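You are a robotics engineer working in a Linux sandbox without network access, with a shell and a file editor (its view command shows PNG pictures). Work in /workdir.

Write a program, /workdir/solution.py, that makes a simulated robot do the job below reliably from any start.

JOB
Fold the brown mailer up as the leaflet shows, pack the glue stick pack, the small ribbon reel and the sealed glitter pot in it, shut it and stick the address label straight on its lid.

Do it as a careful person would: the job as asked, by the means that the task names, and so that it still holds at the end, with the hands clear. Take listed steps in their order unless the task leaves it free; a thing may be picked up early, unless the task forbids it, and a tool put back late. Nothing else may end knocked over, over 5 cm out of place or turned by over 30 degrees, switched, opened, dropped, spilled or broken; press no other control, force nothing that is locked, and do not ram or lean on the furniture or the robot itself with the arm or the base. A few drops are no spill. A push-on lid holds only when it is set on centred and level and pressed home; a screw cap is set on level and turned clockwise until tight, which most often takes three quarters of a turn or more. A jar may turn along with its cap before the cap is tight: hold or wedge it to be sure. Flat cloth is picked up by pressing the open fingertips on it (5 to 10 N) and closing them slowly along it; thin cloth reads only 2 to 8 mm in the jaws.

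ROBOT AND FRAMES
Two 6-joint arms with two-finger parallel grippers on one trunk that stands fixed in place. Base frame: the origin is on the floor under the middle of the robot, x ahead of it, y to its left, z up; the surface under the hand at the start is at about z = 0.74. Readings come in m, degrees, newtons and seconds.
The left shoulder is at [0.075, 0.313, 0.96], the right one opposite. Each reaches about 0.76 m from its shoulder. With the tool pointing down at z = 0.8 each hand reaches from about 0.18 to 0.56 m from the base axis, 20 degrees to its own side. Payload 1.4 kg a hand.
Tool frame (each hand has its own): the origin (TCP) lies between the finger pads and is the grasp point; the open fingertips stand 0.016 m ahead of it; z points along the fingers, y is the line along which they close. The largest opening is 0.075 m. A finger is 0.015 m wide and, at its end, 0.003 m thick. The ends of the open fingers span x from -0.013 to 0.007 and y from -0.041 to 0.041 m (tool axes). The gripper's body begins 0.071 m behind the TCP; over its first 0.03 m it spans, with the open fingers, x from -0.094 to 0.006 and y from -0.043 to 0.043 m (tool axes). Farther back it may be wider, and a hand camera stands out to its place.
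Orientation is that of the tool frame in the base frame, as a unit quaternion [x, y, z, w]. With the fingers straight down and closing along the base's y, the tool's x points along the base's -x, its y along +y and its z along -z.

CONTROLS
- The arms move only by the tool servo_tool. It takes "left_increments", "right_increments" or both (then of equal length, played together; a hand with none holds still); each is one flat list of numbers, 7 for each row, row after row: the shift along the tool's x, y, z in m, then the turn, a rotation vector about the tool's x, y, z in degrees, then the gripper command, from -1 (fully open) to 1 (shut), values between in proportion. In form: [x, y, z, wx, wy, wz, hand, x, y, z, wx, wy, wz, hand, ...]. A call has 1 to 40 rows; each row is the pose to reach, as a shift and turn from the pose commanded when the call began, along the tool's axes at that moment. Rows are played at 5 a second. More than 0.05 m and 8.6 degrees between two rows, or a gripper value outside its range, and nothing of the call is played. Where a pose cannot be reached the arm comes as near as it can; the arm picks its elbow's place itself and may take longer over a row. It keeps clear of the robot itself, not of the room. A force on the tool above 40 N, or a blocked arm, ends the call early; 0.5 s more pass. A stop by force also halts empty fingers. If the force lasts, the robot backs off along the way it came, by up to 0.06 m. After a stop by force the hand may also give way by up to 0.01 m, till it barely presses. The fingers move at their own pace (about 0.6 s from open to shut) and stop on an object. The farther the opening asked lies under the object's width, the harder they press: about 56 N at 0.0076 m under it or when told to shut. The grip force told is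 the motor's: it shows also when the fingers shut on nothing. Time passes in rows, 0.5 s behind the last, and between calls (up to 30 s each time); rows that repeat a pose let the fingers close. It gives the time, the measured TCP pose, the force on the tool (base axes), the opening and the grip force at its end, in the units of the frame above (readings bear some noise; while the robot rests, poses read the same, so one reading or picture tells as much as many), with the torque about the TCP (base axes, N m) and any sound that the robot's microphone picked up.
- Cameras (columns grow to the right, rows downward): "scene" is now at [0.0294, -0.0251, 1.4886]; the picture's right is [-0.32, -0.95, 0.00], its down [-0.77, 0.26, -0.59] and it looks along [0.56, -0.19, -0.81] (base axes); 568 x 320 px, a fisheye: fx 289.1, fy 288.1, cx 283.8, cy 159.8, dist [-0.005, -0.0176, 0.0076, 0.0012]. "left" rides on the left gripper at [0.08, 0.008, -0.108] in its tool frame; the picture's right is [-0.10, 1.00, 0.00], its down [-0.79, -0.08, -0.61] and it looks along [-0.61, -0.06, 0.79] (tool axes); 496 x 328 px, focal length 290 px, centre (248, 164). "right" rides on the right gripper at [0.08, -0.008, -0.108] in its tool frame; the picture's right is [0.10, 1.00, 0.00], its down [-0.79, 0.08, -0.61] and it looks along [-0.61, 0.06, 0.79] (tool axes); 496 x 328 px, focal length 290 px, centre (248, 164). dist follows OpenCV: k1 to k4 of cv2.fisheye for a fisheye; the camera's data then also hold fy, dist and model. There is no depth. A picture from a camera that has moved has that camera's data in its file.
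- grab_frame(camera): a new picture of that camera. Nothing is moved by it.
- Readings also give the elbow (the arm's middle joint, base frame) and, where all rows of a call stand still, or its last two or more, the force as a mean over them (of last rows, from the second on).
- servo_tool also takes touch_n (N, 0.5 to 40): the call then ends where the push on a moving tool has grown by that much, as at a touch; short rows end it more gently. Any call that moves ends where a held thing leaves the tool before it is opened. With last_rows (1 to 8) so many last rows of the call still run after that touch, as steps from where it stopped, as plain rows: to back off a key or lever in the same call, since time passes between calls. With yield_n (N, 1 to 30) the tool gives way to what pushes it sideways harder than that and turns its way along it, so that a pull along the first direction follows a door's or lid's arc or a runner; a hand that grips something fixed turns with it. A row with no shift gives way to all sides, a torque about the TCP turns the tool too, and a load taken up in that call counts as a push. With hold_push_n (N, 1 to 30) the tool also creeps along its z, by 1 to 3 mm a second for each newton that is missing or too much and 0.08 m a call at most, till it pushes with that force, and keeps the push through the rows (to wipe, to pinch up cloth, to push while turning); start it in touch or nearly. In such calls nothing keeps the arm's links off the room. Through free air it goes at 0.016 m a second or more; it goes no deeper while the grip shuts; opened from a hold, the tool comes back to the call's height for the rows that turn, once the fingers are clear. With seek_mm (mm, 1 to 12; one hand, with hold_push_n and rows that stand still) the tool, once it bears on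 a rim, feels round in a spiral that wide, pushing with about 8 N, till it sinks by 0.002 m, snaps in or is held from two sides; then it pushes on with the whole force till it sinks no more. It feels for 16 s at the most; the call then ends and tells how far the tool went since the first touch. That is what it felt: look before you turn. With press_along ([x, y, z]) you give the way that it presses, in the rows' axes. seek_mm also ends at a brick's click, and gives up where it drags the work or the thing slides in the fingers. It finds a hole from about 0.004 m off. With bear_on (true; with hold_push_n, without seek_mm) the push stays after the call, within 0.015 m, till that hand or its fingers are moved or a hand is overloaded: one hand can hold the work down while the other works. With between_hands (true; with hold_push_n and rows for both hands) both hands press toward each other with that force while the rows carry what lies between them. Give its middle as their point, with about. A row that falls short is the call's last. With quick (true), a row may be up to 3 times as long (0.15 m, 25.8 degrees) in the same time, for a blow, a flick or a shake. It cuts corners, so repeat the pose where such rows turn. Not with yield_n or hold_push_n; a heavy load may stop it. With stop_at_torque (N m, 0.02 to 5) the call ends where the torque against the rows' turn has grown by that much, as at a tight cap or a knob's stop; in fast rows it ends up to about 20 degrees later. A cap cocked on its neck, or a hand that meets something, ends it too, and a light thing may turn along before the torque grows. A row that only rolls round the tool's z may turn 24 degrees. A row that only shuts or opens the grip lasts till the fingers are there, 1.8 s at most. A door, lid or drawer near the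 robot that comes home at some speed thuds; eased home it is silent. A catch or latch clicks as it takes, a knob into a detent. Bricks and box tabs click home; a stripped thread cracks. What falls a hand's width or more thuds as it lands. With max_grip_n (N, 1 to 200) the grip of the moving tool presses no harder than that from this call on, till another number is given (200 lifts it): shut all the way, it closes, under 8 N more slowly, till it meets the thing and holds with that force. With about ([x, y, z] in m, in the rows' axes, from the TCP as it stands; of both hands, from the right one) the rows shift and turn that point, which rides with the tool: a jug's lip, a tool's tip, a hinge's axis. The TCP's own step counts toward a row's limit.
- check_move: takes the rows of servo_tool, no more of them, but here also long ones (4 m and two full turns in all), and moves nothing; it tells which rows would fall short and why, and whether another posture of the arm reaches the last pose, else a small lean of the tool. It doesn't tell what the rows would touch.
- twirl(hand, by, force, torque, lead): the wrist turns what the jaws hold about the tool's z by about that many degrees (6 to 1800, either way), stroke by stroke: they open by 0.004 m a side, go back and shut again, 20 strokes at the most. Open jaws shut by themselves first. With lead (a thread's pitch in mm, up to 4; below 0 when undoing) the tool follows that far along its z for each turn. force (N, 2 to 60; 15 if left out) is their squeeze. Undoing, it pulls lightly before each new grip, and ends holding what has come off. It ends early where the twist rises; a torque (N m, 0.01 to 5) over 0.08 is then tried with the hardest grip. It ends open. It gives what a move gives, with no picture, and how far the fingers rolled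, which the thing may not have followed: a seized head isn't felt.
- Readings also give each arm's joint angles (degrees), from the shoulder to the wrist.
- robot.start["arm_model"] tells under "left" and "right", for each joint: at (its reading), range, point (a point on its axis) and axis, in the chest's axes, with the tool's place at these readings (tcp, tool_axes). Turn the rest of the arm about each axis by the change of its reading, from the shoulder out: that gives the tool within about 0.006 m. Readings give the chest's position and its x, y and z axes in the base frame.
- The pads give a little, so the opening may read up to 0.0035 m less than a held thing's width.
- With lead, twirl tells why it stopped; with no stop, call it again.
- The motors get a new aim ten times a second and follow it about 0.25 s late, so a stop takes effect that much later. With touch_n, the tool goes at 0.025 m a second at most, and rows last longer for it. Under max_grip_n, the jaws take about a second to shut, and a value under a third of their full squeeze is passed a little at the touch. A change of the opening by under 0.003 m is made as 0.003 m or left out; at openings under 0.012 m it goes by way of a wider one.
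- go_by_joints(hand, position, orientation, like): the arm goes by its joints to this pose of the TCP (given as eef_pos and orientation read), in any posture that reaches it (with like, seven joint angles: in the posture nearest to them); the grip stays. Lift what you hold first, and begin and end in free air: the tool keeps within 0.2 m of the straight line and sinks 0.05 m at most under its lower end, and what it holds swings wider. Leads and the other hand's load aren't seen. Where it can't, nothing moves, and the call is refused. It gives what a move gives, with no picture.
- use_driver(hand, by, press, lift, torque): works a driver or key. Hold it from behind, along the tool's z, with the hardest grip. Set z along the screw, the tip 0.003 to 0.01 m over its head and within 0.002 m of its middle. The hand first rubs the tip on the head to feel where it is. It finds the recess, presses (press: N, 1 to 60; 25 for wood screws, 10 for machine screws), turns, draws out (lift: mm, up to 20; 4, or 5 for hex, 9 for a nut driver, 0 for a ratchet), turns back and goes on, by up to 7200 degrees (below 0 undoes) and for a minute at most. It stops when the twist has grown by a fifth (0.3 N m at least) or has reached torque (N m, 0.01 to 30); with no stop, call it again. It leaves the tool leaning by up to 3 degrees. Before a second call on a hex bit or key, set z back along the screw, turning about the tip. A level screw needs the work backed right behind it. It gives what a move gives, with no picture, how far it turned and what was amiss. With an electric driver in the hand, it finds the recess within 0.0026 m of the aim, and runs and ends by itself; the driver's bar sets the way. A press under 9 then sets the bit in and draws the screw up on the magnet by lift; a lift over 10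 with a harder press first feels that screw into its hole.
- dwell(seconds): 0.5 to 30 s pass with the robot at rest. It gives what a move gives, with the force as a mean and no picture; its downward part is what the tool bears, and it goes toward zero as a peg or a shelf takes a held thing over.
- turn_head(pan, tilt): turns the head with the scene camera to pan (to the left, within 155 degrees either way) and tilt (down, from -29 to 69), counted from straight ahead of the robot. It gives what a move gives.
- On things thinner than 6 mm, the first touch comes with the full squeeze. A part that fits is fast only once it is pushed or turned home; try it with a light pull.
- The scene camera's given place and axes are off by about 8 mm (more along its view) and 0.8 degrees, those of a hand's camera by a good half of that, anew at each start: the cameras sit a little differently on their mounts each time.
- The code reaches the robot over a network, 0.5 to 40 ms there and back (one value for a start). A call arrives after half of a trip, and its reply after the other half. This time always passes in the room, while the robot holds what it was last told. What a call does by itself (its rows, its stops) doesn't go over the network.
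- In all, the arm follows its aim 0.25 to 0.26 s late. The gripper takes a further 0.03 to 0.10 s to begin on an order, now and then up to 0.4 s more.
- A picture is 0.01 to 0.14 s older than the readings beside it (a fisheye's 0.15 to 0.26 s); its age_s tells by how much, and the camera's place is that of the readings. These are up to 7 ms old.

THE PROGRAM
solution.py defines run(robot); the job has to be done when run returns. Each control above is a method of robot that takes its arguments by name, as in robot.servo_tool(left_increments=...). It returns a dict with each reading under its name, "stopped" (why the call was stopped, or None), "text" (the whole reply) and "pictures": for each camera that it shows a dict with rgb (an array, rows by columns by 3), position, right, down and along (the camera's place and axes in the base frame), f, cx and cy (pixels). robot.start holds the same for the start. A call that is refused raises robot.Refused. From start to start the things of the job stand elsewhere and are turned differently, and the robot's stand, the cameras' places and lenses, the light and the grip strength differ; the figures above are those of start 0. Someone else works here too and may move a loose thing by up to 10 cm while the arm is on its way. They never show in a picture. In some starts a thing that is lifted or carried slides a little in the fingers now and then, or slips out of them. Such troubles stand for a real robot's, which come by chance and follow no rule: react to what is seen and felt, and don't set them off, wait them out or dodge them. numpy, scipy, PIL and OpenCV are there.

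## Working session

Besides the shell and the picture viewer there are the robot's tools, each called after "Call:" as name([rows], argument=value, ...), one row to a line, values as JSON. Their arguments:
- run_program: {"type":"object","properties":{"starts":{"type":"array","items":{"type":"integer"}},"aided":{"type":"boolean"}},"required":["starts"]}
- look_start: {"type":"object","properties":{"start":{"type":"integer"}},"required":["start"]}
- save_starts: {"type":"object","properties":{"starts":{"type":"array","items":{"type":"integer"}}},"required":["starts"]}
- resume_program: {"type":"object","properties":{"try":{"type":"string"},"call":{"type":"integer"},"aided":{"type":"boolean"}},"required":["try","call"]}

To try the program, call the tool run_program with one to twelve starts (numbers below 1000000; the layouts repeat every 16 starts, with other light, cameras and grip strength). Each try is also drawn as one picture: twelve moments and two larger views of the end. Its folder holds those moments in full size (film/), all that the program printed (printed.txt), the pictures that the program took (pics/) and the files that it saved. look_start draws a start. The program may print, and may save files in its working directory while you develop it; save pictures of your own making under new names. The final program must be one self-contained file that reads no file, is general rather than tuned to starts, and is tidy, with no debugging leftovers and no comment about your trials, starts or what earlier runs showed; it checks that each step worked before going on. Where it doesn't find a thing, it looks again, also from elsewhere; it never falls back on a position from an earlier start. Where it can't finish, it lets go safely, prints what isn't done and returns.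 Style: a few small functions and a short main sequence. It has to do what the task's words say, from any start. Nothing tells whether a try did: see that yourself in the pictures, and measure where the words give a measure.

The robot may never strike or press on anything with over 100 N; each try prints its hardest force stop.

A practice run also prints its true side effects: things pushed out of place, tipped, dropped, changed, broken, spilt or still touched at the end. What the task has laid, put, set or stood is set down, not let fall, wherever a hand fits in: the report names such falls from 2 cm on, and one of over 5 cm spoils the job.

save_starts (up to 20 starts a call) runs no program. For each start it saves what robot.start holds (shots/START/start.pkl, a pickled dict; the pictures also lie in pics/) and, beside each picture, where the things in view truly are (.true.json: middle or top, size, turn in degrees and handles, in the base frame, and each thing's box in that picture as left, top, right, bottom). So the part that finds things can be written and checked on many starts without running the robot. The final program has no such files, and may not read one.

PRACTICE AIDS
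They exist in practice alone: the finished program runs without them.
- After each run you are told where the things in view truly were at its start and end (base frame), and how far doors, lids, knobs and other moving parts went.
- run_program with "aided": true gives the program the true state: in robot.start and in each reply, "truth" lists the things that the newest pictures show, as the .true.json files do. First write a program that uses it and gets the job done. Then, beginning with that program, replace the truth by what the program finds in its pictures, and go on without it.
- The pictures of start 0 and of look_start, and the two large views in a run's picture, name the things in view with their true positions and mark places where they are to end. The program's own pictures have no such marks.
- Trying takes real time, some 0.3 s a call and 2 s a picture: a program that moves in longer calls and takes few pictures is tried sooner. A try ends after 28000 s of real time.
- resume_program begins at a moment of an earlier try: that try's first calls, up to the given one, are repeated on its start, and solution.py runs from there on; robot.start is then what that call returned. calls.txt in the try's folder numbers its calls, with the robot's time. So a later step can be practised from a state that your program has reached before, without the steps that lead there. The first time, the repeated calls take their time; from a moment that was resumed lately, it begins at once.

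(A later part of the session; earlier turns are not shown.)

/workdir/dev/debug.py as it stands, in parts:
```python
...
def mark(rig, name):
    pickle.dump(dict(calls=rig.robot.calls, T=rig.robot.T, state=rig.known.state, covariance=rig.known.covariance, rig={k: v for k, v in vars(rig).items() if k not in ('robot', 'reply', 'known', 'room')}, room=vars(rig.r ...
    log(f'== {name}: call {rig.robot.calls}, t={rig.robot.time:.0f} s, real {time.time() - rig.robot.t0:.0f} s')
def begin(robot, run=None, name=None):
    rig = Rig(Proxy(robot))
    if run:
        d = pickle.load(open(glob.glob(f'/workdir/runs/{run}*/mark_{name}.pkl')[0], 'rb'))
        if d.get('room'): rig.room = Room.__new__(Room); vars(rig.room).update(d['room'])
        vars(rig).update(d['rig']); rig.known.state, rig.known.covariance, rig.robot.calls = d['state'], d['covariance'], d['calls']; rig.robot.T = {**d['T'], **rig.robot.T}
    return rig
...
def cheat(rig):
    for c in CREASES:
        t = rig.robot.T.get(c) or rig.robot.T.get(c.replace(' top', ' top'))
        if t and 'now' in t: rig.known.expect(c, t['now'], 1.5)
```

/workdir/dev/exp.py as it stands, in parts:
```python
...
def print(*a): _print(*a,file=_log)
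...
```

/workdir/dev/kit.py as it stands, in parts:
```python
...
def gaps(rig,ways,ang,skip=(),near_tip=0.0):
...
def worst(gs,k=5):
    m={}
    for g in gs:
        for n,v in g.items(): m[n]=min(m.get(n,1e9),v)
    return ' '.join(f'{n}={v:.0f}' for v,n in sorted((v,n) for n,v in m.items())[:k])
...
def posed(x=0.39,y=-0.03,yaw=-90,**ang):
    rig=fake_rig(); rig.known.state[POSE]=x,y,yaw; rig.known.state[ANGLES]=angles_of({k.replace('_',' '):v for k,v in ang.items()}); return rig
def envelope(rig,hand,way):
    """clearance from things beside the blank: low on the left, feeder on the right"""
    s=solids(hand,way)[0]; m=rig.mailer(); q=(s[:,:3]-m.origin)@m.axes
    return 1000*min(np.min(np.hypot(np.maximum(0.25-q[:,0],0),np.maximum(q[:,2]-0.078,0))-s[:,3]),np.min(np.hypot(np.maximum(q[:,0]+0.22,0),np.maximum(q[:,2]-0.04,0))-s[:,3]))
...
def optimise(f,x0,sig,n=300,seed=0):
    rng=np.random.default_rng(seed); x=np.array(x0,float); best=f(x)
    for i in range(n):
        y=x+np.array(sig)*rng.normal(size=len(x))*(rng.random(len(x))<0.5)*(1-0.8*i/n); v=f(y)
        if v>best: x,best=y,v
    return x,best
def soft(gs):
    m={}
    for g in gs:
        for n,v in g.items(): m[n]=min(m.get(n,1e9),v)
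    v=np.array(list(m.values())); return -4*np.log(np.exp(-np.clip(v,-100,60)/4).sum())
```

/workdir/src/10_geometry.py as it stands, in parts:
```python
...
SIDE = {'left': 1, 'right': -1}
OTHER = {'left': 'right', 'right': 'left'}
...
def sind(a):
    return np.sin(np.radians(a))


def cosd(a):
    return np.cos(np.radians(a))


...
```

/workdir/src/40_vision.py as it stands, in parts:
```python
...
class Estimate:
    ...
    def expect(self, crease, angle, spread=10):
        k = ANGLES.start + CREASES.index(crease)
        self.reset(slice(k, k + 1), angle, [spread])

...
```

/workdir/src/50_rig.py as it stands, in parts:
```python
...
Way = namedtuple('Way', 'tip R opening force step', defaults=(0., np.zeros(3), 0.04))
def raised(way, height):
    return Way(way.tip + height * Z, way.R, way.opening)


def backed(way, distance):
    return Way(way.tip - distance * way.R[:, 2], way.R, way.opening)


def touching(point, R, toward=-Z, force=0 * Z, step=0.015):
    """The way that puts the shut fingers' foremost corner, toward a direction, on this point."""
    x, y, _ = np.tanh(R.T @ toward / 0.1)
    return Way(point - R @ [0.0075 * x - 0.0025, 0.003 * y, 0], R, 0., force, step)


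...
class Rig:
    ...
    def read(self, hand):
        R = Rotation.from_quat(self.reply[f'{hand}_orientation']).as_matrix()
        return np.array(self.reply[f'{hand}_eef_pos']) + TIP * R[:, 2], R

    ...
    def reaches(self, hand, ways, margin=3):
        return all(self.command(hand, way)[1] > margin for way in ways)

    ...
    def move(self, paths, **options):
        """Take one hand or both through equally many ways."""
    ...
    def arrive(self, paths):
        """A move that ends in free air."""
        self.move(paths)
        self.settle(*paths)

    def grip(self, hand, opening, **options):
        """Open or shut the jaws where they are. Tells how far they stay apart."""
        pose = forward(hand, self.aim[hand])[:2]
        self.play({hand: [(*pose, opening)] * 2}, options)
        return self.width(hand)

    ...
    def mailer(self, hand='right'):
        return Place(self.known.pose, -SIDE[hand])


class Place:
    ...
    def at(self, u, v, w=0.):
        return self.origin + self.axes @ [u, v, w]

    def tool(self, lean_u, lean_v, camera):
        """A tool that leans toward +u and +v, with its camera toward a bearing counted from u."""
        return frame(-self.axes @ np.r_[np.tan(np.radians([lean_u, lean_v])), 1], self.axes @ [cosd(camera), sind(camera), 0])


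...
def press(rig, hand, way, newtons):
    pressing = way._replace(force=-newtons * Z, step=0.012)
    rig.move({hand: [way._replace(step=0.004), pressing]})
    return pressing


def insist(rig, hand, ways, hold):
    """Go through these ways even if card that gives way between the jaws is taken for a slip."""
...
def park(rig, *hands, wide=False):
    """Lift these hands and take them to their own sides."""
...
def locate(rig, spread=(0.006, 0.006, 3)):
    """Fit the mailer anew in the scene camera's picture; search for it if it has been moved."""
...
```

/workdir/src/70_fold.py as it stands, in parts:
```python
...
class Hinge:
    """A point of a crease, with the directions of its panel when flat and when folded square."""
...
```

```bash
cd /workdir && cat dev/debug.py dev/kit.py dev/lib.py dev/r21.py mk.sh lg.sh dev/k17.py; ls dev; ls runs | tail -8
```

```text
# ================================================================ DEBUG (not part of the final program)
import pickle, time, traceback, os, glob, builtins
np.set_printoptions(precision=1, suppress=True, linewidth=200)
_log = open('log.txt', 'w', buffering=1)
def log(*a, **k): builtins.print(*a, file=_log, **k)
def fmt(v): return '(' + ' '.join(f'{x:.0f}' for x in v) + ')'
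def short(n): return n.replace('brown mailer ', '').replace(' wall', '').replace('lid wing', 'wing').replace('tuck ', '')
def tiny(n): return n.replace('right ', 'R').replace('left ', 'L').replace(' ear', 'E')
class Proxy:
    def __init__(s, robot): s.r = robot; s.start = robot.start; s.Refused = robot.Refused; s.calls = 0; s.T = {}; s.seen = []; s.note(robot.start); s.t0 = time.time(); s.time = 0
    def note(s, r):
        if r.get('truth'): s.seen = [short(t['name']) for t in r['truth']]
        for t in r.get('truth') or []: s.T[short(t['name'])] = t
        s.time = r.get('time_s', 0)
    def __getattr__(s, name):
        def call(**kw):
            s.calls += 1; r = getattr(s.r, name)(**kw); s.note(r)
            extra = [l for l in r.get('text', '').split('\n') if l and not l.startswith(('left_', 'right_', 'time_s', 'chest', 'head', 'left joints', 'right joints', 'stops so far'))]
            if extra and name != 'grab_frame': log('   >>', ' | '.join(extra)[:300])
            return r
        return call
    shown = {}
    def changed(s):
        o = [n for n in sorted(s.T) if 'now' in s.T[n] and abs(s.T[n]['now'] - s.shown.get(n, 0)) > 0.9]
        s.shown.update({n: s.T[n]['now'] for n in o})
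        return ' '.join(f"{tiny(n)}={s.T[n]['now']:.0f}" for n in o)
    def angles(s):
        m = s.T.get('brown mailer')
        if not m: return ''
        return f"{fmt(1000 * np.array(m['centre']))} {m['yaw']:.0f} t{m['tilt']} " + s.changed()
_move, _view, _take, _wait = Rig.move, Rig.view, Estimate.take_in, Rig.wait
_shots = []
def _dbg_move(rig, paths, *a, **k):
    who = [f.name for f in traceback.extract_stack()[:-1] if not f.name.startswith(('_', '<'))][-1]
    try: _move(rig, paths, *a, **k)
    except Trouble as t:
        log('   !!', t, {h: [round(rig.command(h, w)[1]) for w in ws] for h, ws in paths.items()}); raise
    finally:
        m = rig.mailer(); o = f'{rig.robot.calls} {who}:'
        for h, ws in paths.items():
            tip = rig.pose(h)[0]
            o += f" {h[0]}{fmt(m.axes.T @ (tip - m.origin) * 1000)} e{fmt(m.axes.T @ (tip - ws[-1].tip) * 1000)} F{fmt(m.axes.T @ rig.reply[h + '_contact_force'])} w{rig.width(h) * 1000:.0f}" + (f"/{rig.reply[h + '_finger_force']:.0f}N" if rig.reply[h + '_finger_force'] > 1 and rig.width(h) > 0.0008 else '')
        if who != 'park': log(o, '|', rig.robot.angles())
_grip = Rig.grip
def _dbg_grip(rig, hand, opening, **k):
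    w = _grip(rig, hand, opening, **k); m = rig.mailer()
    log(f"{rig.robot.calls} grip {hand[0]}{fmt(m.axes.T @ (rig.pose(hand)[0] - m.origin) * 1000)} F{fmt(m.axes.T @ rig.reply[hand + '_contact_force'])} w{w * 1000:.1f}/{rig.reply[hand + '_finger_force']:.0f}N |", rig.robot.angles()); return w
Rig.grip = _dbg_grip
def _dbg_wait(rig, s):
    _wait(rig, s)
    if s > 0.6: log(rig.robot.calls, 'wait', s, '|', rig.robot.angles())
def _dbg_view(rig, camera):
    v = _view(rig, camera); global _rig; _rig = rig
    pickle.dump(dict(name=camera, picture=v.picture, poses=v.poses, openings=v.openings, state=rig.known.state.copy(), covariance=rig.known.covariance.copy(), truth=dict(rig.robot.T), seen=rig.robot.seen), open(f'view{rig.robot.calls:04d}.pkl', 'wb'))
    return v
def _dbg_take(known, view):
    before = known.state.copy(); ok = _take(known, view); f = support(known.state, view); o = ''
    if view.name in SIDE:
        rel = lambda st: Place(st[POSE]).axes.T @ (as_it_is(view.name, st[ARM[view.name]], *view.poses[view.name])[0] - Place(st[POSE]).origin) * 1000
        o = f'dtip{fmt(rel(known.state) - rel(before))}'
    log(f'{_rig.robot.calls}   look {view.name} {"ok" if ok else "FAIL"} n{len(f)} {f.mean() if len(f) else 0:.2f} {o} {fmt(known.pose * [1000, 1000, 1])}', ' '.join(f'{tiny(c)}={known.angle(c):.0f}~{known.spread(c):.0f}' for c in CREASES if abs(known.angle(c)) > 2.5), '|', _rig.robot.angles())
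    return ok
Rig.move, Rig.view, Estimate.take_in, Rig.wait = _dbg_move, _dbg_view, _dbg_take, _dbg_wait
def mark(rig, name):
    pickle.dump(dict(calls=rig.robot.calls, T=rig.robot.T, state=rig.known.state, covariance=rig.known.covariance, rig={k: v for k, v in vars(rig).items() if k not in ('robot', 'reply', 'known', 'room')}, room=vars(rig.room) if getattr(rig, 'room', None) else None), open(f'mark_{name}.pkl', 'wb'))
    log(f'== {name}: call {rig.robot.calls}, t={rig.robot.time:.0f} s, real {time.time() - rig.robot.t0:.0f} s')
def begin(robot, run=None, name=None):
    rig = Rig(Proxy(robot))
    if run:
        d = pickle.load(open(glob.glob(f'/workdir/runs/{run}*/mark_{name}.pkl')[0], 'rb'))
        if d.get('room'): rig.room = Room.__new__(Room); vars(rig.room).update(d['room'])
        vars(rig).update(d['rig']); rig.known.state, rig.known.covariance, rig.robot.calls = d['state'], d['covariance'], d['calls']; rig.robot.T = {**d['T'], **rig.robot.T}
    return rig
def run(robot):
    try: test(robot)
    except Exception: log(traceback.format_exc()[-900:])
def cheat(rig):
    for c in CREASES:
        t = rig.robot.T.get(c) or rig.robot.T.get(c.replace(' top', ' top'))
        if t and 'now' in t: rig.known.expect(c, t['now'], 1.5)
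exec(open('/workdir/dev/lib.py').read())
DIST=[cv2.distanceTransform(np.uint8(np.pad(PANEL_MAP,200,constant_values=-1)!=k),cv2.DIST_L2,5)/1000 for k in range(len(NAMES))]
def panel_distance(k,P):
    c=np.int32(np.clip(np.round(P[:,:2]*1000+500),0,999))
    return np.hypot(DIST[k][c[:,1],c[:,0]],np.abs(P[:,2]-0.0015))-0.0015
def tiny(n): return n.replace('right ', 'R').replace('left ', 'L').replace(' ear', 'E')
import functools,itertools
@functools.lru_cache(None)
def finger_points(opening):
    """surface points of both fingers, tip frame (mm)"""
    P=[]
    for d in np.arange(0,72,3.):
        t=np.interp(d,(0,20,40,65,72),(3,8,16,27,30)); x0=max(-10-d,-80)
        for x in np.linspace(x0,5,max(3,int((5-x0)/4))):
            tt=t*np.interp(x,(x0,x0+1+0.4*d),(0.5,1))
            for y in np.linspace(0,tt,max(2,int(tt/4))): P+=[(x,s*(y+500*opening),-d) for s in (-1,1)]
    return np.array(P)/1000
def solids(hand,way):
    B=arm_balls(hand,way.tip,way.R,way.opening)[18:]
    F=way.tip+finger_points(way.opening)@way.R.T
    return np.vstack([np.c_[F,np.zeros(len(F))],B]),len(F)
def angles_of(d): return [d.get(n,d.get(n.split(' ',1)[-1] if ' ' in n else n,0)) for n in CREASES]
def gaps(rig,ways,ang,skip=(),near_tip=0.0):
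    g={}; R,t,_=fold(rig.known.pose,angles_of(ang)); S={}
    for h,w in ways.items():
        S[h],nf=solids(h,w); s=S[h]; k=h[0]+':'
        g[k+'joint']=rig.command(h,w)[1]
        g[k+'stand']=1000*np.min(np.hypot(np.maximum(s[:,0]-0.15,0),np.maximum(s[:,2]-0.85,0))-s[:,3])-15
        far=np.linalg.norm(s[:,:3]-w.tip,axis=1)>0.03+w.opening/2
        g[k+'table']=1000*np.min(s[far,2]-s[far,3]-TABLE)
        for n,Q,tt in zip(NAMES,R,t):
            if (h[0],n) in skip: continue
            d=panel_distance(NAMES.index(n),(s[:,:3]-tt)@Q)-s[:,3]
            if n=='base' or abs(Q[2,2])>0.999 and abs(tt[2]-TABLE)<0.004: continue
            g[k+tiny(n)]=1000*d.min()
    if len(S)==2:
        a,b=[np.vstack([x[:-29:9],x[-29:]]) for x in S.values()]; D=np.linalg.norm(a[:,None,:3]-b[None,:,:3],axis=2)-a[:,None,3]-b[None,:,3]; g['hands']=1000*D.min()
        C={h:forward(h,rig.command(h,w)[0]) for h,w in ways.items()}
        g['j5']=1000*np.linalg.norm(C['left'][3][4]-C['right'][3][4])-155
        Bc={h:arm_balls(h,*C[h][:2],0.) for h in ways}
        g['wrists']=1000*min(np.min(np.linalg.norm(Bc[a][-12:,None,:3]-Bc[b][None,18:,:3],axis=2)-Bc[b][None,18:,3]) for a,b in (('left','right'),('right','left')))-75
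    return g
def worst(gs,k=5):
    m={}
    for g in gs:
        for n,v in g.items(): m[n]=min(m.get(n,1e9),v)
    return ' '.join(f'{n}={v:.0f}' for v,n in sorted((v,n) for n,v in m.items())[:k])
def score(gs): return min(min(g.values()) for g in gs)
def draw(rig,ways,ang,views=((-90,0),(0,0),(-90,89)),sc=900,size=(330,330)):
    out=[]; R,t,_=fold(rig.known.pose,angles_of(ang)); c=rig.mailer().at(0,0,0.09)
    for az,el in views:
        f=-np.array([cosd(el)*sind(az),cosd(el)*cosd(az),sind(el)]); r=unit(np.cross(f,Z)); d=np.cross(f,r); im=np.full((*size[::-1],3),255,np.uint8)
        px=lambda P:(np.c_[(P-c)@r,(P-c)@d]*sc+np.array(size)/2).astype(np.int32)
        for n,Q,tt in zip(NAMES,R,t): cv2.polylines(im,[px(PANELS[n].outline@Q.T+tt)],True,(20,90,160),1,cv2.LINE_AA)
        for (h,w),col in zip(ways.items(),((200,0,0),(0,150,0))):
            S=solids(h,w)[0]
            for q,s in zip(px(S[:,:3]),S[:,3]): cv2.circle(im,tuple(int(v) for v in q),int(s*sc),col,1,cv2.LINE_AA)
        out.append(im)
    return out
def posed(x=0.39,y=-0.03,yaw=-90,**ang):
    rig=fake_rig(); rig.known.state[POSE]=x,y,yaw; rig.known.state[ANGLES]=angles_of({k.replace('_',' '):v for k,v in ang.items()}); return rig
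def envelope(rig,hand,way):
    """clearance from things beside the blank: low on the left, feeder on the right"""
    s=solids(hand,way)[0]; m=rig.mailer(); q=(s[:,:3]-m.origin)@m.axes
    return 1000*min(np.min(np.hypot(np.maximum(0.25-q[:,0],0),np.maximum(q[:,2]-0.078,0))-s[:,3]),np.min(np.hypot(np.maximum(q[:,0]+0.22,0),np.maximum(q[:,2]-0.04,0))-s[:,3]))
def intrusion(rig,hand,way,ang,name,side=-1,beyond=0.012):
    """signed clearance (mm) of the finger, but for its tip, from the given side of a panel"""
    R,t,_=fold(rig.known.pose,angles_of(ang)); k=NAMES.index(name); s=solids(hand,way)[0]
    s=s[(np.linalg.norm(s[:,:3]-way.tip,axis=1)>beyond+way.opening/2)&(s[:,3]==0)]; P=(s[:,:3]-t[k])@R[k]
    over=(panel_at(P)==k)&(side*(P[:,2]-0.0015)>-0.02)
    return 1000*np.min(side*(P[over,2]-0.0015)-0.0015,initial=0.05)
def optimise(f,x0,sig,n=300,seed=0):
    rng=np.random.default_rng(seed); x=np.array(x0,float); best=f(x)
    for i in range(n):
        y=x+np.array(sig)*rng.normal(size=len(x))*(rng.random(len(x))<0.5)*(1-0.8*i/n); v=f(y)
        if v>best: x,best=y,v
    return x,best
def soft(gs):
    m={}
    for g in gs:
        for n,v in g.items(): m[n]=min(m.get(n,1e9),v)
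    v=np.array(list(m.values())); return -4*np.log(np.exp(-np.clip(v,-100,60)/4).sum())
import glob,pickle,time,sys
for f in sorted(glob.glob('/workdir/src/[1-8]*.py')): exec(open(f).read())
np.set_printoptions(precision=2,suppress=True,linewidth=220)
def read_pose(r,h):
    R=Rotation.from_quat(r[h+'_orientation']).as_matrix(); return np.array(r[h+'_eef_pos'])+TIP*R[:,2],R
def view_of(s):
    r=s['read']; return make_view(s['cam'],s['pic'],{h:read_pose(r,h) for h in SIDE},{h:r[h+'_grip_width'] for h in SIDE})
def overlay(state,view,sc=1,gamma=0.7):
    im=np.clip(255*(view.picture['rgb'][...,::-1]/255.)**gamma,0,255).astype(np.uint8)
    im=cv2.resize(im,None,fx=sc,fy=sc,interpolation=cv2.INTER_CUBIC)
    px=visible_edges(state,view).pixels; f=support(state,view)
    for p,k in zip(px,f): cv2.circle(im,tuple(int(round((v+.5)*sc-.5)) for v in p),1,(0,255,0) if k>0.4 else (0,0,255),-1)
    return im
def sheet(ims,cols,name='a'):
    H=max(i.shape[0] for i in ims); W=max(i.shape[1] for i in ims)
    ims=[np.pad(i,((0,H-i.shape[0]),(0,W-i.shape[1]),(0,0))) for i in ims]
    while len(ims)%cols: ims.append(0*ims[0])
    cv2.imwrite(f'/workdir/v/{name}.png',np.vstack([np.hstack(ims[i:i+cols]) for i in range(0,len(ims),cols)]))
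def load_view(f):
    d=pickle.load(open(f,'rb')); return make_view(d['name'],d['picture'],d['poses'],d['openings']),d
def fake_rig(state=None):
    r=Rig.__new__(Rig); r.known=Estimate()
    if state is not None: r.known.state=state.copy()
    return r
def test(robot):
    rig = begin(robot, '072', 'rolled'); hand = 'left'
    m = rig.mailer('right'); hold = touching(m.at(0.02, 0.005, 0.003), m.tool(35, -20, -10), force=-20 * Z, step=0.012)
    click_tab(rig, hand, seat_tab(rig, hand, hold))
    let_go(rig, {'right': hold}); park(rig, *SIDE)
    for c in 'outer', 'top', 'inner': rig.known.expect('left ' + c, 90, 1)
    locate(rig)
    mark(rig, 'sides')
#!/bin/bash
cd /workdir; cat src/[1-8]*.py dev/debug.py "$@" > solution.py; python3 -c "import ast;ast.parse(open('solution.py').read())"
#!/bin/bash
d=$(ls -d /workdir/runs/${1}* | tail -1); echo $d; cat $d/log.txt | sed -E "s/ \| \([0-9 -]+\) (-?[0-9]+) t/ |\1 t/" | cut -c1-${2:-215}
exec(open('/workdir/dev/kit.py').read())
rig=posed(0.39,-0.02,-90); m=rig.mailer('left')
def off(h,w):
    a=forward(h,rig.command(h,w)[0]); b=forward(h,rig.command(h,w._replace(force=0*Z))[0]); return np.round(1000*(a[0]-b[0])),round(1000*np.linalg.norm(a[0]-b[0])),round(np.linalg.norm(spin_between(a[1],b[1])),1)
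for p in (10,-10),(6,-7),(7,-9),(10,-8),(0,-24): print(p,off('left',jaws(m,(82,13),(98,13),p)))
print(off('left',touching(m.at(0.02,0.005,0.003),m.tool(35,-20,-10),force=-20*Z)))
hinge, R = Hinge(rig, 'left top', -0.026), m.tool(7, -5, 270)
print(off('left',edge_way(hinge,R,0.06,0.0555,0,force=-11*hinge.along(0))))
armov.py
base0.py
box.py
cal1.py
cal2.py
cal24.pkl
cal3.py
cal4.py
cam.py
core.py
debug.py
e1.py
e10.py
e11.py
e12.py
e13.py
e14.py
e15.py
e16.py
e17.py
e18.py
e19.py
e2.py
e20.py
e3.py
e4.py
e5.py
e6.py
e7.py
e8.py
e9.py
edges.py
exp.py
fit_arms.py
fit_arms2.py
fit_arms3.py
fit_trunk.py
fric.py
hand.py
k1.py
k10.py
k11.py
k12.py
k13.py
k14.py
k15.py
k16.py
k17.py
k2.py
k3.py
k4.py
k5.py
k6.py
k7.py
k8.py
k9.py
kit.py
lay.py
layouts.pkl
lib.py
mont.py
ov.py
p1.py
plan.py
plot.py
prim.py
prim2.py
r1.py
r10.py
r11.py
r12.py
r13.py
r14.py
r15.py
r16.py
r17.py
r18.py
r19.py
r2.py
r20.py
r21.py
r3.py
r4.py
r5.py
r6.py
r7.py
r8.py
r9.py
rect.py
side.py
t1.py
t2.py
t3.py
t4.py
t5.py
trunkpts.pkl
vis0.py
068_start9
069_start9
070_start9
071_start9
072_start9
073_start9
074_start9
075_start9
```

```bash
cd /workdir && ls runs/075_start9 runs/075_start9/* | head -60; cat runs/075_start9/calls.txt | tail -5; cat dev/ov.py; ls start0/pics v | head -40
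```

```text
runs/075_start9/calls.txt
runs/075_start9/film.png
runs/075_start9/log.txt
runs/075_start9/mark_sides.pkl
runs/075_start9/printed.txt
runs/075_start9/solution.py
runs/075_start9/view0218.pkl

runs/075_start9:
calls.txt
film
film.png
log.txt
mark_sides.pkl
pics
printed.txt
solution.py
view0218.pkl

runs/075_start9/film:
00_478s.png
01_478s.png
02_478s.png
03_499s.png
04_499s.png
05_499s.png
06_499s.png
07_499s.png
08_499s.png
09_499s.png
10_499s.png
11_499s.png

runs/075_start9/pics:
275_scene.json
275_scene.png
214 491.7 s servo_tool
215 493.1 s servo_tool
216 495.8 s servo_tool
217 498.9 s servo_tool
218 498.9 s grab_frame
exec(open('/workdir/dev/lib.py').read())
# usage: ov.py run scale call [call...]   raw crop + overlay of fitted model
run=sorted(glob.glob(f'/workdir/runs/{sys.argv[1]}*'))[-1]; sc=float(sys.argv[2]); ims=[]
for c in sys.argv[3:]:
    v,d=load_view(f'{run}/view{int(c):04d}.pkl'); k=Estimate(); k.state,k.covariance=d['state'],d['covariance']; print(k.take_in(v),[(n,round(k.angle(n)),round(k.spread(n))) for n in CREASES if abs(k.angle(n))>3])
    raw=cv2.resize(np.clip(255*(v.picture['rgb'][...,::-1]/255.)**0.7,0,255).astype(np.uint8),None,fx=sc,fy=sc,interpolation=cv2.INTER_CUBIC); o=overlay(k.state,v,sc)
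    if v.name=='scene':
        px=visible_edges(k.state,v)[1]; (x0,y0),(x1,y1)=np.int32(np.maximum(px.min(0)-8,0)*sc),np.int32((px.max(0)+8)*sc); raw,o=raw[y0:y1,x0:x1],o[y0:y1,x0:x1]
    ims+=[raw,o]
sheet(ims,2)
start0/pics:
000_left.json
000_left.png
000_right.json
000_right.png
000_scene.json
000_scene.png

v:
a.png
m0.png
m1.png
```

View /workdir/runs/075_start9/film.png

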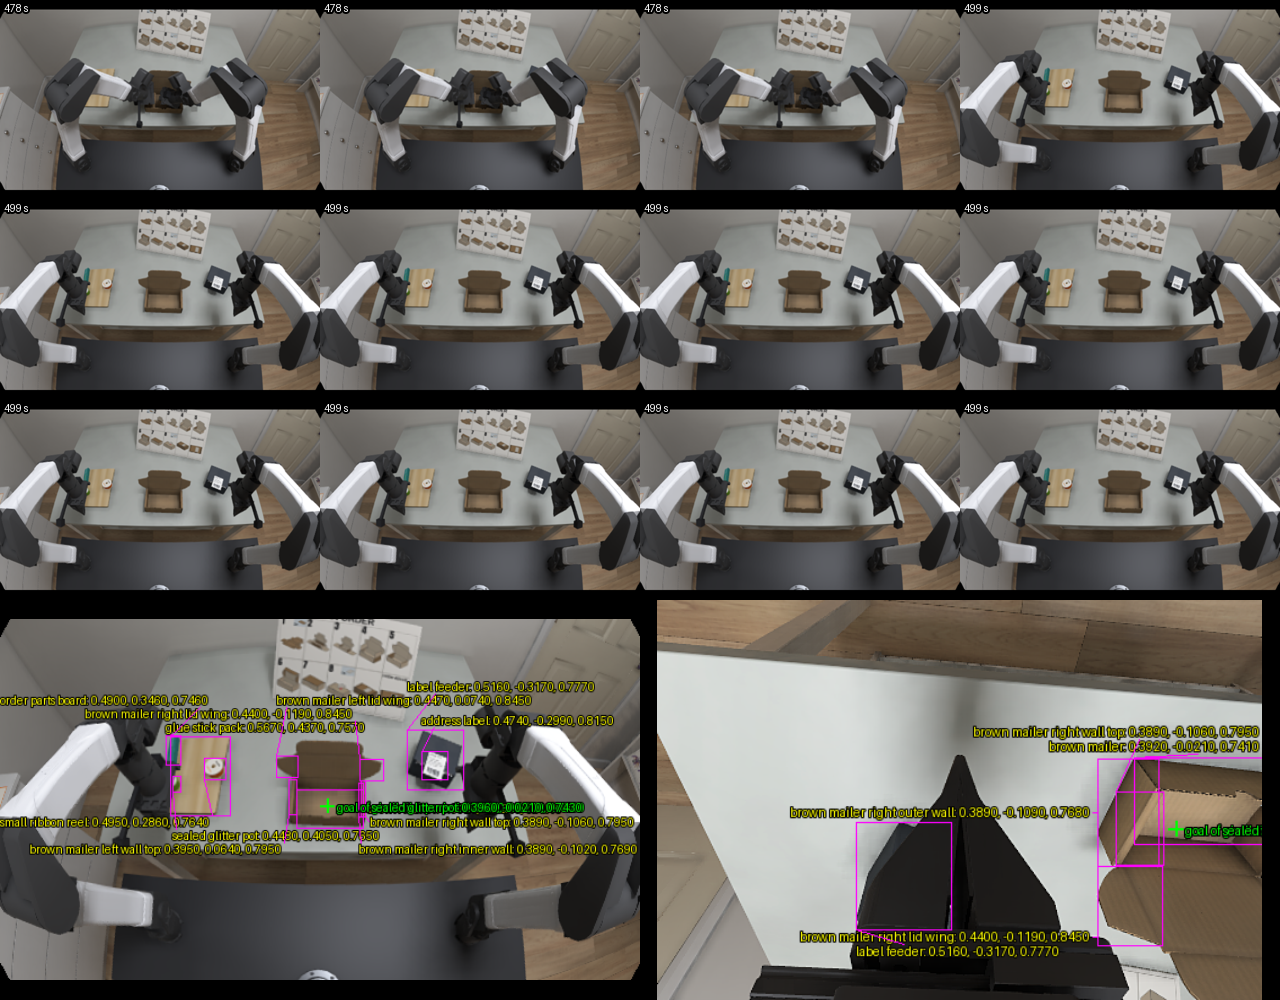

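```bash
cd /workdir && cat runs/075_start9/printed.txt | head -60; python3 - <<'E'
import pickle
d=pickle.load(open('runs/075_start9/mark_sides.pkl','rb'))
for k,v in d['T'].items(): print(k,{a:b for a,b in v.items() if a not in('name','box')})
E
```

```text
brown mailer {'centre': [0.392, -0.021, 0.741], 'size': [0.176, 0.103, 0.003], 'yaw': -92.0, 'tilt': 0, 'foot_top_z': [0.74, 0.743]}
glue stick pack {'centre': [0.567, 0.437, 0.757], 'size': [0.104, 0.028, 0.018], 'yaw': -169.0, 'tilt': 21, 'foot_top_z': [0.74, 0.774]}
inside {'top': [0.396, -0.021, 0.743], 'size': [0.132, 0.076], 'yaw': -92.0}
small ribbon reel {'centre': [0.495, 0.286, 0.764], 'size': [0.054, 0.054, 0.024], 'yaw': 36.0, 'tilt': 0, 'foot_top_z': [0.752, 0.776]}
sealed glitter pot {'centre': [0.448, 0.405, 0.765], 'size': [0.04, 0.04, 0.026], 'yaw': 146.0, 'tilt': 0, 'foot_top_z': [0.752, 0.778]}
address label {'centre': [0.474, -0.299, 0.815], 'size': [0.05, 0.075, 0.0], 'yaw': -114.0, 'tilt': 0, 'foot_top_z': [0.815, 0.816]}
label feeder {'centre': [0.516, -0.317, 0.777], 'size': [0.12, 0.118, 0.075], 'yaw': -114.0, 'tilt': 0, 'foot_top_z': [0.74, 0.815]}
right inner {'centre': [0.389, -0.102, 0.769], 'handles': [[0.389, -0.102, 0.751]], 'moves': 'turns', 'axis': [-1.0, 0.03, 0.0], 'pivot': [0.389, -0.103, 0.795], 'now': 93.0, 'shut_open': [90.0, 0.0]}
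right top {'centre': [0.389, -0.106, 0.795], 'moves': 'turns', 'axis': [-1.0, 0.03, 0.0], 'pivot': [0.389, -0.109, 0.794], 'now': 86.2, 'shut_open': [90.0, 0.0]}
order parts board {'centre': [0.49, 0.346, 0.746], 'size': [0.159, 0.249, 0.012], 'yaw': -90.0, 'tilt': 0, 'foot_top_z': [0.74, 0.752]}
right back ear {'centre': [0.413, -0.105, 0.767], 'handles': [[0.396, -0.104, 0.763]], 'moves': 'turns', 'axis': [0.0, 0.0, -1.0], 'pivot': [0.436, -0.105, 0.769], 'now': 89.4, 'shut_open': [90.0, 0.0]}
right outer {'centre': [0.389, -0.109, 0.768], 'moves': 'turns', 'axis': [-1.0, 0.03, 0.0], 'pivot': [0.389, -0.109, 0.741], 'now': 89.5, 'shut_open': [90.0, 0.0]}
right wing {'centre': [0.44, -0.119, 0.845], 'handles': [[0.439, -0.135, 0.856]], 'moves': 'turns', 'axis': [-0.01, 0.0, -1.0], 'pivot': [0.441, -0.099, 0.843], 'now': 1.2, 'shut_open': [90.0, 0.0]}
right front ear {'centre': [0.354, -0.102, 0.767], 'handles': [[0.372, -0.103, 0.764]], 'moves': 'turns', 'axis': [-0.03, 0.0, 1.0], 'pivot': [0.332, -0.101, 0.769], 'now': 89.4, 'shut_open': [90.0, 0.0]}
back {'centre': [0.443, -0.022, 0.768], 'moves': 'turns', 'axis': [-0.03, -1.0, 0.0], 'pivot': [0.444, -0.022, 0.741], 'now': 90.2, 'shut_open': [90.0, 0.0]}
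front {'centre': [0.341, -0.019, 0.768], 'moves': 'turns', 'axis': [0.03, 1.0, 0.0], 'pivot': [0.341, -0.019, 0.741], 'now': 89.9, 'shut_open': [90.0, 0.0]}
left outer {'centre': [0.395, 0.068, 0.768], 'moves': 'turns', 'axis': [1.0, -0.03, 0.0], 'pivot': [0.395, 0.068, 0.741], 'now': 89.5, 'shut_open': [90.0, 0.0]}
left back ear {'centre': [0.423, 0.062, 0.767], 'handles': [[0.406, 0.063, 0.763]], 'moves': 'turns', 'axis': [0.0, 0.0, 1.0], 'pivot': [0.446, 0.061, 0.769], 'now': 89.3, 'shut_open': [90.0, 0.0]}
left front ear {'centre': [0.366, 0.065, 0.767], 'handles': [[0.383, 0.065, 0.763]], 'moves': 'turns', 'axis': [0.0, 0.0, -1.0], 'pivot': [0.344, 0.066, 0.769], 'now': 89.4, 'shut_open': [90.0, 0.0]}
lid {'centre': [0.444, -0.022, 0.844], 'moves': 'turns', 'axis': [-0.03, -1.0, 0.0], 'pivot': [0.443, -0.022, 0.794], 'now': -0.5, 'shut_open': [90.0, 0.0]}
left top {'centre': [0.395, 0.064, 0.795], 'moves': 'turns', 'axis': [1.0, -0.03, 0.0], 'pivot': [0.395, 0.068, 0.794], 'now': 88.7, 'shut_open': [90.0, 0.0]}
left inner {'centre': [0.395, 0.061, 0.769], 'handles': [[0.395, 0.06, 0.751]], 'moves': 'turns', 'axis': [1.0, -0.03, 0.0], 'pivot': [0.395, 0.061, 0.795], 'now': 90.5, 'shut_open': [90.0, 0.0]}
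left wing {'centre': [0.447, 0.074, 0.845], 'handles': [[0.448, 0.09, 0.856]], 'moves': 'turns', 'axis': [0.01, 0.0, 1.0], 'pivot': [0.446, 0.054, 0.843], 'now': 0.1, 'shut_open': [90.0, 0.0]}
flap {'centre': [0.444, -0.022, 0.917], 'handles': [[0.444, -0.023, 0.932]], 'moves': 'turns', 'axis': [-0.03, -1.0, 0.0], 'pivot': [0.444, -0.022, 0.894], 'now': -0.4, 'shut_open': [90.0, 0.0]}
```

```bash
cd /workdir
cat > dev/k18.py <<'E'
exec(open('/workdir/dev/kit.py').read())
BOX=dict(front=90,back=90,outer=90,top=90,inner=90); BOX.update({'front ear':90,'back ear':90})
def wing_way(rig,hand,angle,lean_u,lean_v,cam,w=0.104,r=0.034,opening=0.06):
    m=rig.mailer(hand); R=m.tool(lean_u,lean_v,cam); y=R[:,1]*np.sign(R[:,1]@m.v)
    tip=m.at(0.077+r*cosd(angle)+0.004*sind(angle),0.0515-r*sind(angle)+0.004*cosd(angle),w)
    return Way(tip+opening/2*y,R,opening)
for hand in SIDE:
  for lu,lv,cam in (40,0,180),(40,-5,185),(40,-10,190),(45,-10,195),(50,-10,190),(35,-10,200),(50,0,0),(60,0,0),(70,0,0):
    out=[]
    for x,y in (0.38,0.02),(0.41,-0.02),(0.39,-0.13):
        rig=posed(x,y,-90); gs=[]
        mh=rig.mailer(OTHER[hand]); hold=touching(mh.at(0.02,-0.02,0.003),mh.tool(35,-25,-10),force=-20*Z)
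        for a,op in (0,.05),(45,.05),(90,.055),(120,.04),(165,.012):
            w=wing_way(rig,hand,a,lu,lv,cam,opening=op)
            g=gaps(rig,{hand:w,OTHER[hand]:hold},{**BOX,hand+' wing':a,OTHER[hand]+' wing':90},skip=[(hand[0],hand+' wing'),(hand[0],'lid')]+([(hand[0],'flap')] if a>150 else []))
            g['env']=envelope(rig,hand,w); gs.append(g)
        out.append(worst(gs,3))
    print(hand,lu,lv,cam,' | '.join(out))
E
python3 dev/k18.py
```

```text
left 40 0 180 r:front=-1 l:joint=11 r:Rwing=16 | r:front=-1 l:joint=6 r:Rwing=16 | l:joint=-11 r:front=-1 r:Rwing=16
left 40 -5 185 r:front=-1 l:flap=12 r:Rwing=16 | r:front=-1 l:flap=12 l:joint=12 | l:joint=-4 r:front=-1 l:flap=12
left 40 -10 190 r:front=-1 l:flap=6 r:Rwing=16 | r:front=-1 l:flap=6 r:Rwing=16 | r:front=-1 l:joint=3 l:flap=6
left 45 -10 195 r:front=-1 l:flap=3 r:Rwing=16 | r:front=-1 l:flap=3 r:Rwing=16 | r:front=-1 l:flap=3 l:joint=10
left 50 -10 190 r:front=-1 l:flap=10 r:Rwing=16 | r:front=-1 l:flap=10 r:Rwing=16 | r:front=-1 l:joint=4 l:flap=10
left 35 -10 200 l:flap=-1 r:front=-1 r:Rwing=16 | l:flap=-1 r:front=-1 r:Rwing=16 | l:flap=-1 r:front=-1 l:joint=14
left 50 0 0 r:front=-1 l:flap=7 r:Rwing=16 | r:front=-1 l:flap=7 r:Rwing=16 | r:front=-1 l:flap=7 r:Rwing=16
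left 60 0 0 r:front=-1 l:flap=7 r:Rwing=16 | r:front=-1 l:flap=7 r:Rwing=16 | r:front=-1 l:flap=7 r:Rwing=16
left 70 0 0 r:front=-1 env=4 l:flap=9 | r:front=-1 env=4 l:flap=9 | r:front=-1 env=4 l:flap=9
right 40 0 180 l:front=-1 r:joint=4 l:Lwing=16 | l:front=-1 r:joint=12 l:Lwing=16 | l:front=-1 l:Lwing=16 r:flap=20
right 40 -5 185 l:front=-1 r:joint=11 r:flap=12 | l:front=-1 r:flap=12 l:Lwing=16 | l:front=-1 r:flap=12 l:Lwing=16
right 40 -10 190 l:front=-1 r:flap=6 l:Lwing=16 | l:front=-1 r:flap=6 l:Lwing=16 | l:front=-1 r:flap=6 l:Lwing=16
right 45 -10 195 l:front=-1 r:flap=3 l:Lwing=16 | l:front=-1 r:flap=3 l:Lwing=16 | l:front=-1 r:flap=3 l:Lwing=16
right 50 -10 190 l:front=-1 r:flap=10 l:Lwing=16 | l:front=-1 r:flap=10 l:Lwing=16 | l:front=-1 r:flap=10 l:Lwing=16
right 35 -10 200 r:flap=-1 l:front=-1 l:Lwing=16 | r:flap=-1 l:front=-1 l:Lwing=16 | r:flap=-1 l:front=-1 l:Lwing=16
right 50 0 0 l:front=-1 r:flap=7 l:Lwing=16 | l:front=-1 r:flap=7 l:Lwing=16 | l:front=-1 r:flap=7 l:Lwing=16
right 60 0 0 env=-6 l:front=-1 r:flap=7 | env=-6 l:front=-1 r:flap=7 | env=-6 l:front=-1 r:flap=7
right 70 0 0 env=-26 l:front=-1 r:flap=9 | env=-26 l:front=-1 r:flap=9 | env=-26 r:joint=-7 l:front=-1
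```

```bash
cd /workdir && cat > dev/k19.py <<'E'
exec(open('/workdir/dev/k18.py').read().split('for hand in SIDE')[0])
def f(p,show=False):
    gs=[]
    for hand,y,cam in ('left',0.02,180),('left',-0.11,192),('right',0.02,183),('right',-0.11,180):
        rig=posed(0.39,y,-90)
        mh=rig.mailer(OTHER[hand]); hold=touching(mh.at(p[0]/1000,p[1]/1000,0.003),mh.tool(*p[2:5]),force=-18*Z)
        for a,op in (90,.055),(150,.02):
            w=wing_way(rig,hand,a,45,0,cam,opening=op)
            g=gaps(rig,{hand:w,OTHER[hand]:hold},{**BOX,hand+' wing':a,OTHER[hand]+' wing':90},skip=[(hand[0],hand+' wing'),(hand[0],'lid'),(hand[0],'flap')])
            g.pop(hand[0]+':joint'); gs.append(g)
    if show: print(np.round(p),worst(gs,7))
    return soft(gs)
f([20,5,35,-20,-10],1)
for x0 in [20,0,30,-20,-10],[30,-5,25,-20,-90],[40,0,10,-20,-60]:
    x,b=optimise(f,x0,[10,8,6,6,15],120); f(x,1)
E
time python3 dev/k19.py
```

```text
[ 20   5  35 -20 -10] r:Rwing=-13 l:Lwing=-13 r:flap=2 r:front=11 l:front=11 l:flap=12 r:Rinner=17
[  3.   9.  25. -20.   2.] r:front=11 l:front=11 r:flap=16 l:Rwing=18 r:Lwing=18 r:Rwing=19 l:Lwing=19
[ 24. -45.  28. -47. -25.] r:front=-1 l:front=-1 r:joint=12 r:stand=12 l:stand=15 l:table=17 r:table=17
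[ 10. -10.  10. -29. -65.] r:front=6 l:front=6 l:lid=13 r:lid=13 l:Rwing=13 r:Lwing=13 l:flap=19
real	0m27.409s
user	0m27.228s
sys	0m0.123s
```

```bash
cd /workdir && cat > src/80_lid.py <<'E'


# ---------------------------------------------------------------- the lid

def hold_middle(rig, hand):
    """Press the base down between the folded wings."""
    mailer = rig.mailer(hand)
    hold = touching(mailer.at(0.003, 0.007, 0.003), mailer.tool(25, -20, 0))
    rig.arrive({hand: [backed(hold, 0.16), backed(hold, 0.07), raised(hold, 0.012)]})
    return press(rig, hand, hold, 18)


def bend_wing(rig, hand, hold):
    """Push a wing round with one finger and pinch it flat against the lid."""
    mailer, hinge = rig.mailer(hand), Hinge(rig, f'{hand} wing', 0.15)

    def way(angle, opening, effort=0., gap=0.):
        push = hinge.push(angle, 0.034, R, effort, gap)
        return push._replace(tip=push.tip + opening / 2 * R[:, 1] * np.sign(R[:, 1] @ mailer.v), opening=opening, step=0.015)

    for turn in 0, 5, 10:
        R = mailer.tool(45, -0.7 * turn, 180 + 1.4 * turn)
        if rig.reaches(hand, [way(0, 0.05), way(170, 0.)], 6):
            break
    first = way(0, 0.045, gap=0.016)
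    rig.arrive({hand: [backed(first, 0.09), first]})
    rig.move({hand: [way(0, 0.045), way(20, 0.045, 1), way(45, 0.045, 1)]})
    rig.move({hand: [way(70, 0.05, 0.8), way(95, 0.05, 0.7)]})
    insist(rig, hand, [way(120, 0.04, 0.4), way(145, 0.028), way(165, 0.014), way(168, 0.)], hold)
    last = way(85, 0.05, gap=0.012)
    insist(rig, hand, [way(145, 0.03), way(115, 0.045), last], hold)
    rig.arrive({hand: [backed(last, 0.08)]})
    rig.known.expect(hinge.crease, 89, 5)
E
cat > dev/r22.py <<'E'
def test(robot):
    rig = begin(robot, '075', 'sides'); cheat(rig)
    for hand in 'right', 'left':
        hold = hold_middle(rig, OTHER[hand])
        bend_wing(rig, hand, hold)
        rig.arrive({OTHER[hand]: [hold._replace(force=0 * Z, step=0.02), backed(hold, 0.07), backed(hold, 0.16)]})
        park(rig, *SIDE); rig.grip(hand, 0)
        locate(rig)
    mark(rig, 'wings')
E
./mk.sh dev/r22.py
```

```text
(no output)
```

Call:
resume_program(try="075_start9", call=218, aided=true)

```text
start 9: the program ran to its end; ended at 560 s after 34 calls; force stops 0; side effects: none; picture: runs/076_start9/film.png
truly, at the start (base frame, m): brown mailer middle [0.428, 0.02, 0.741], turned -122.0 degrees; glue stick pack middle [0.567, 0.437, 0.757], turned -169.0 degrees; brown mailer inside top [0.431, 0.018, 0.743], turned -122.0 degrees; small ribbon reel middle [0.495, 0.286, 0.764], turned 36.0 degrees; sealed glitter pot middle [0.448, 0.405, 0.765], turned 146.0 degrees; address label middle [0.488, -0.289, 0.815], turned -122.0 degrees; label feeder middle [0.527, -0.314, 0.777], turned -122.0 degrees; brown mailer right inner wall middle [0.336, -0.128, 0.741], turned to -0.0 degrees (shut 90.0, open 0.0); brown mailer right wall top middle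 [0.351, -0.103, 0.741], turned to -0.0 degrees (shut 90.0, open 0.0); order parts board middle [0.49, 0.346, 0.746], turned -90.0 degrees; brown mailer right back ear middle [0.436, -0.112, 0.741], turned to 0.0 degrees (shut 90.0, open 0.0); brown mailer right outer wall middle [0.367, -0.078, 0.741], turned to -0.0 degrees (shut 90.0, open 0.0); brown mailer right lid wing middle [0.509, -0.144, 0.741], turned to 0.0 degrees (shut 90.0, open 0.0); brown mailer right front ear middle [0.306, -0.031, 0.741], turned to -0.0 degrees (shut 90.0, open 0.0)
truly, at the end (base frame, m): brown mailer middle [0.392, -0.019, 0.741], turned -91.0 degrees; glue stick pack middle [0.567, 0.437, 0.757], turned -169.0 degrees; brown mailer inside top [0.396, -0.019, 0.743], turned -91.0 degrees; small ribbon reel middle [0.495, 0.286, 0.764], turned 36.0 degrees; sealed glitter pot middle [0.448, 0.405, 0.765], turned 146.0 degrees; address label middle [0.474, -0.299, 0.815], turned -114.0 degrees; brown mailer right lid wing middle [0.42, -0.096, 0.844], turned to 91.1 degrees (shut 90.0, open 0.0); brown mailer right wall top middle [0.391, -0.105, 0.795], turned to 86.1 degrees (shut 90.0, open 0.0); brown mailer right outer wall middle [0.391, -0.108, 0.768], turned to 89.5 degrees (shut 90.0, open 0.0); brown mailer right inner wall middle [0.391, -0.101, 0.769], turned to 93.1 degrees (shut 90.0, open 0.0); brown mailer left lid wing middle [0.441, 0.076, 0.845], turned to 2.4 degrees (shut 90.0, open 0.0); brown mailer left wall top middle [0.393, 0.066, 0.795], turned to 88.3 degrees (shut 90.0, open 0.0); brown mailer left front ear middle [0.364, 0.066, 0.767], turned to 89.4 degrees (shut 90.0, open 0.0); order parts board middle [0.49, 0.346, 0.746], turned -90.0 degrees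; label feeder middle [0.516, -0.317, 0.777], turned -114.0 degrees; brown mailer left outer wall middle [0.393, 0.069, 0.768], turned to 89.5 degrees (shut 90.0, open 0.0)
truly, parts that move: brown mailer right inner wall turns from 90 (shut) to 0 (open) degrees: -0 at the start, -0 to 93.1 on the way, 93.1 at the end; brown mailer right wall top turns from 90 (shut) to 0 (open) degrees: -0 at the start, -0 to 86.2 on the way, 86.1 at the end; brown mailer right back ear turns from 90 (shut) to 0 (open) degrees: 0 at the start, 0 to 0 on the way, 0 at the end; brown mailer right outer wall turns from 90 (shut) to 0 (open) degrees: -0 at the start, -0 to 89.5 on the way, 89.5 at the end; brown mailer right lid wing turns from 90 (shut) to 0 (open) degrees: 0 at the start, 0 to 172 on the way, 91.1 at the end; brown mailer right front ear turns from 90 (shut) to 0 (open) degrees: -0 at the start, -0 to -0 on the way, -0 at the end; brown mailer left front ear turns from 90 (shut) to 0 (open) degrees: 89.3 at the start, 89.3 to 89.6 on the way, 89.4 at the end; brown mailer left inner wall turns from 90 (shut) to 0 (open) degrees: 45.1 at the start, 45.1 to 113.2 on the way, 90.9 at the end
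```

```bash
cd /workdir && ./lg.sh "" 170
```

```text
/workdir/runs/076_start9
219 arrive: l(4 9 12) e(2 -0 -5) F(-2 -2 1) w0 |-92 t0 back=90 front=90 LbackE=89 LfrontE=89 Linner=90 Louter=90 Ltop=89 RbackE=89 RfrontE=89 Rinner=93 Router=90 Rtop=86 
220 press: l(-5 1 1) e(-6 -8 -5) F(-2 -2 19) w0 |-92 t0 
221 arrive: r(108 97 105) e(-2 2 3) F(-0 -2 1) w45 |-92 t0 
222 bend_wing: r(108 58 96) e(2 4 -0) F(3 4 -0) w45 |-92 t0 back=92 lid=8 Rwing=15
223 bend_wing: r(83 51 98) e(4 10 1) F(5 2 0) w50 |-92 t0 lid=2 Rwing=88
224 insist: r(65 41 94) e(1 3 -3) F(2 -1 -1) w40 |-92 t0 back=90 lid=-1 Rwing=121
225 insist: r(60 42 93) e(6 0 -4) F(2 -1 0) w28 |-92 t0 Rwing=136
226 insist: r(53 46 91) e(5 0 -6) F(1 -3 0) w15 |-92 t0 Rwing=159
227 insist: r(53 46 91) e(6 6 -6) F(1 3 -0) w7/5N |-92 t0 lid=1 Rwing=172
228 insist: r(56 43 91) e(3 -0 -5) F(-1 -1 1) w30 |-92 t0 lid=-1 Rwing=142
229 insist: r(71 39 91) e(3 -1 -6) F(-1 1 -1) w45 |-92 t0 Rwing=112
230 insist: r(99 48 94) e(2 2 -3) F(-0 -2 -0) w50 |-92 t0 Rwing=91
231 arrive: r(154 48 151) e(1 2 -3) F(-0 2 -1) w50 |-92 t0 
232 arrive: l(-62 -44 145) e(1 -3 2) F(-0 -0 -2) w0 |-92 t0 
233 arrive: l(-318 -165 192) e(-2 -3 2) F(1 -1 -1) w0 r(283 -140 191) e(-1 -1 1) F(1 1 0) w50 |-92 t0 
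234 grip r(283 -141 191) F(-0 -0 0) w0.0/39N |-92 t0 
235   look scene ok n310 0.84  (400 -22 -92) front=89~1 back=90~1 LfrontE=89~2 LbackE=89~2 Louter=90~1 Ltop=88~1 Linner=90~1 RfrontE=89~1 RbackE=89~1 Router=90~1 Rtop=86~
236 arrive: r(-1 9 17) e(1 -0 -0) F(1 -1 1) w0 |-92 t0 
237 press: r(5 4 1) e(7 -5 -5) F(3 -3 24) w0 |-92 t0 
238 arrive: l(-106 99 104) e(4 3 3) F(-1 -0 0) w45 |-92 t0 
239 bend_wing: l(-108 60 95) e(-2 5 -2) F(-3 6 -0) w45 |-92 t0 back=92 Lwing=14 lid=8
240 bend_wing: l(-84 62 103) e(-5 20 6) F(-3 3 -0) w50 |-92 t0 Lwing=12 lid=13
241 insist: l(-67 60 104) e(-2 20 7) F(-3 3 1) w39 |-92 t0 
242 insist: l(-60 57 102) e(-6 14 5) F(-2 1 1) w28 |-92 t0 
243 insist: l(-52 58 101) e(-5 12 4) F(-2 0 1) w14 |-92 t0 Lwing=9 lid=10
244 insist: l(-49 52 99) e(-2 11 2) F(-2 2 1) w0 |-92 t0 
   >> the right forearm leant on something, up to 6 N
245 insist: l(-54 58 101) e(-0 14 4) F(0 1 1) w30 |-92 t0 flap=-1 Lwing=12 lid=14
   >> the right forearm leant on something, up to 5 N
246 insist: l(-64 61 105) e(4 20 8) F(2 5 -0) w44 |-91 t0 lid=15
   >> the right forearm leant on something, up to 5 N
247 insist: l(-97 61 106) e(0 14 9) F(1 1 1) w50 |-91 t0 Lwing=9 lid=11
248 arrive: l(-154 49 153) e(-0 2 -1) F(0 2 -1) w50 |-91 t0 Lwing=2 lid=2
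249 arrive: r(64 -41 143) e(1 -0 -1) F(-1 0 -0) w0 |-91 t0 
250 arrive: l(-318 -161 190) e(-2 1 0) F(-0 2 1) w50 r(285 -140 192) e(2 -1 2) F(-0 -2 0) w0 |-91 t0 
251 grip l(-317 -163 190) F(-1 -1 0) w0.0/38N |-91 t0 
252   look scene ok n307 0.71  (399 -21 -91) front=89~1 back=90~1 LfrontE=89~2 LbackE=89~2 Louter=90~1 Ltop=88~1 Linner=90~1 Lwing=89~5 RfrontE=90~1 RbackE=89~1 Router=90
== wings: call 252, t=0 s, real 205 s
```

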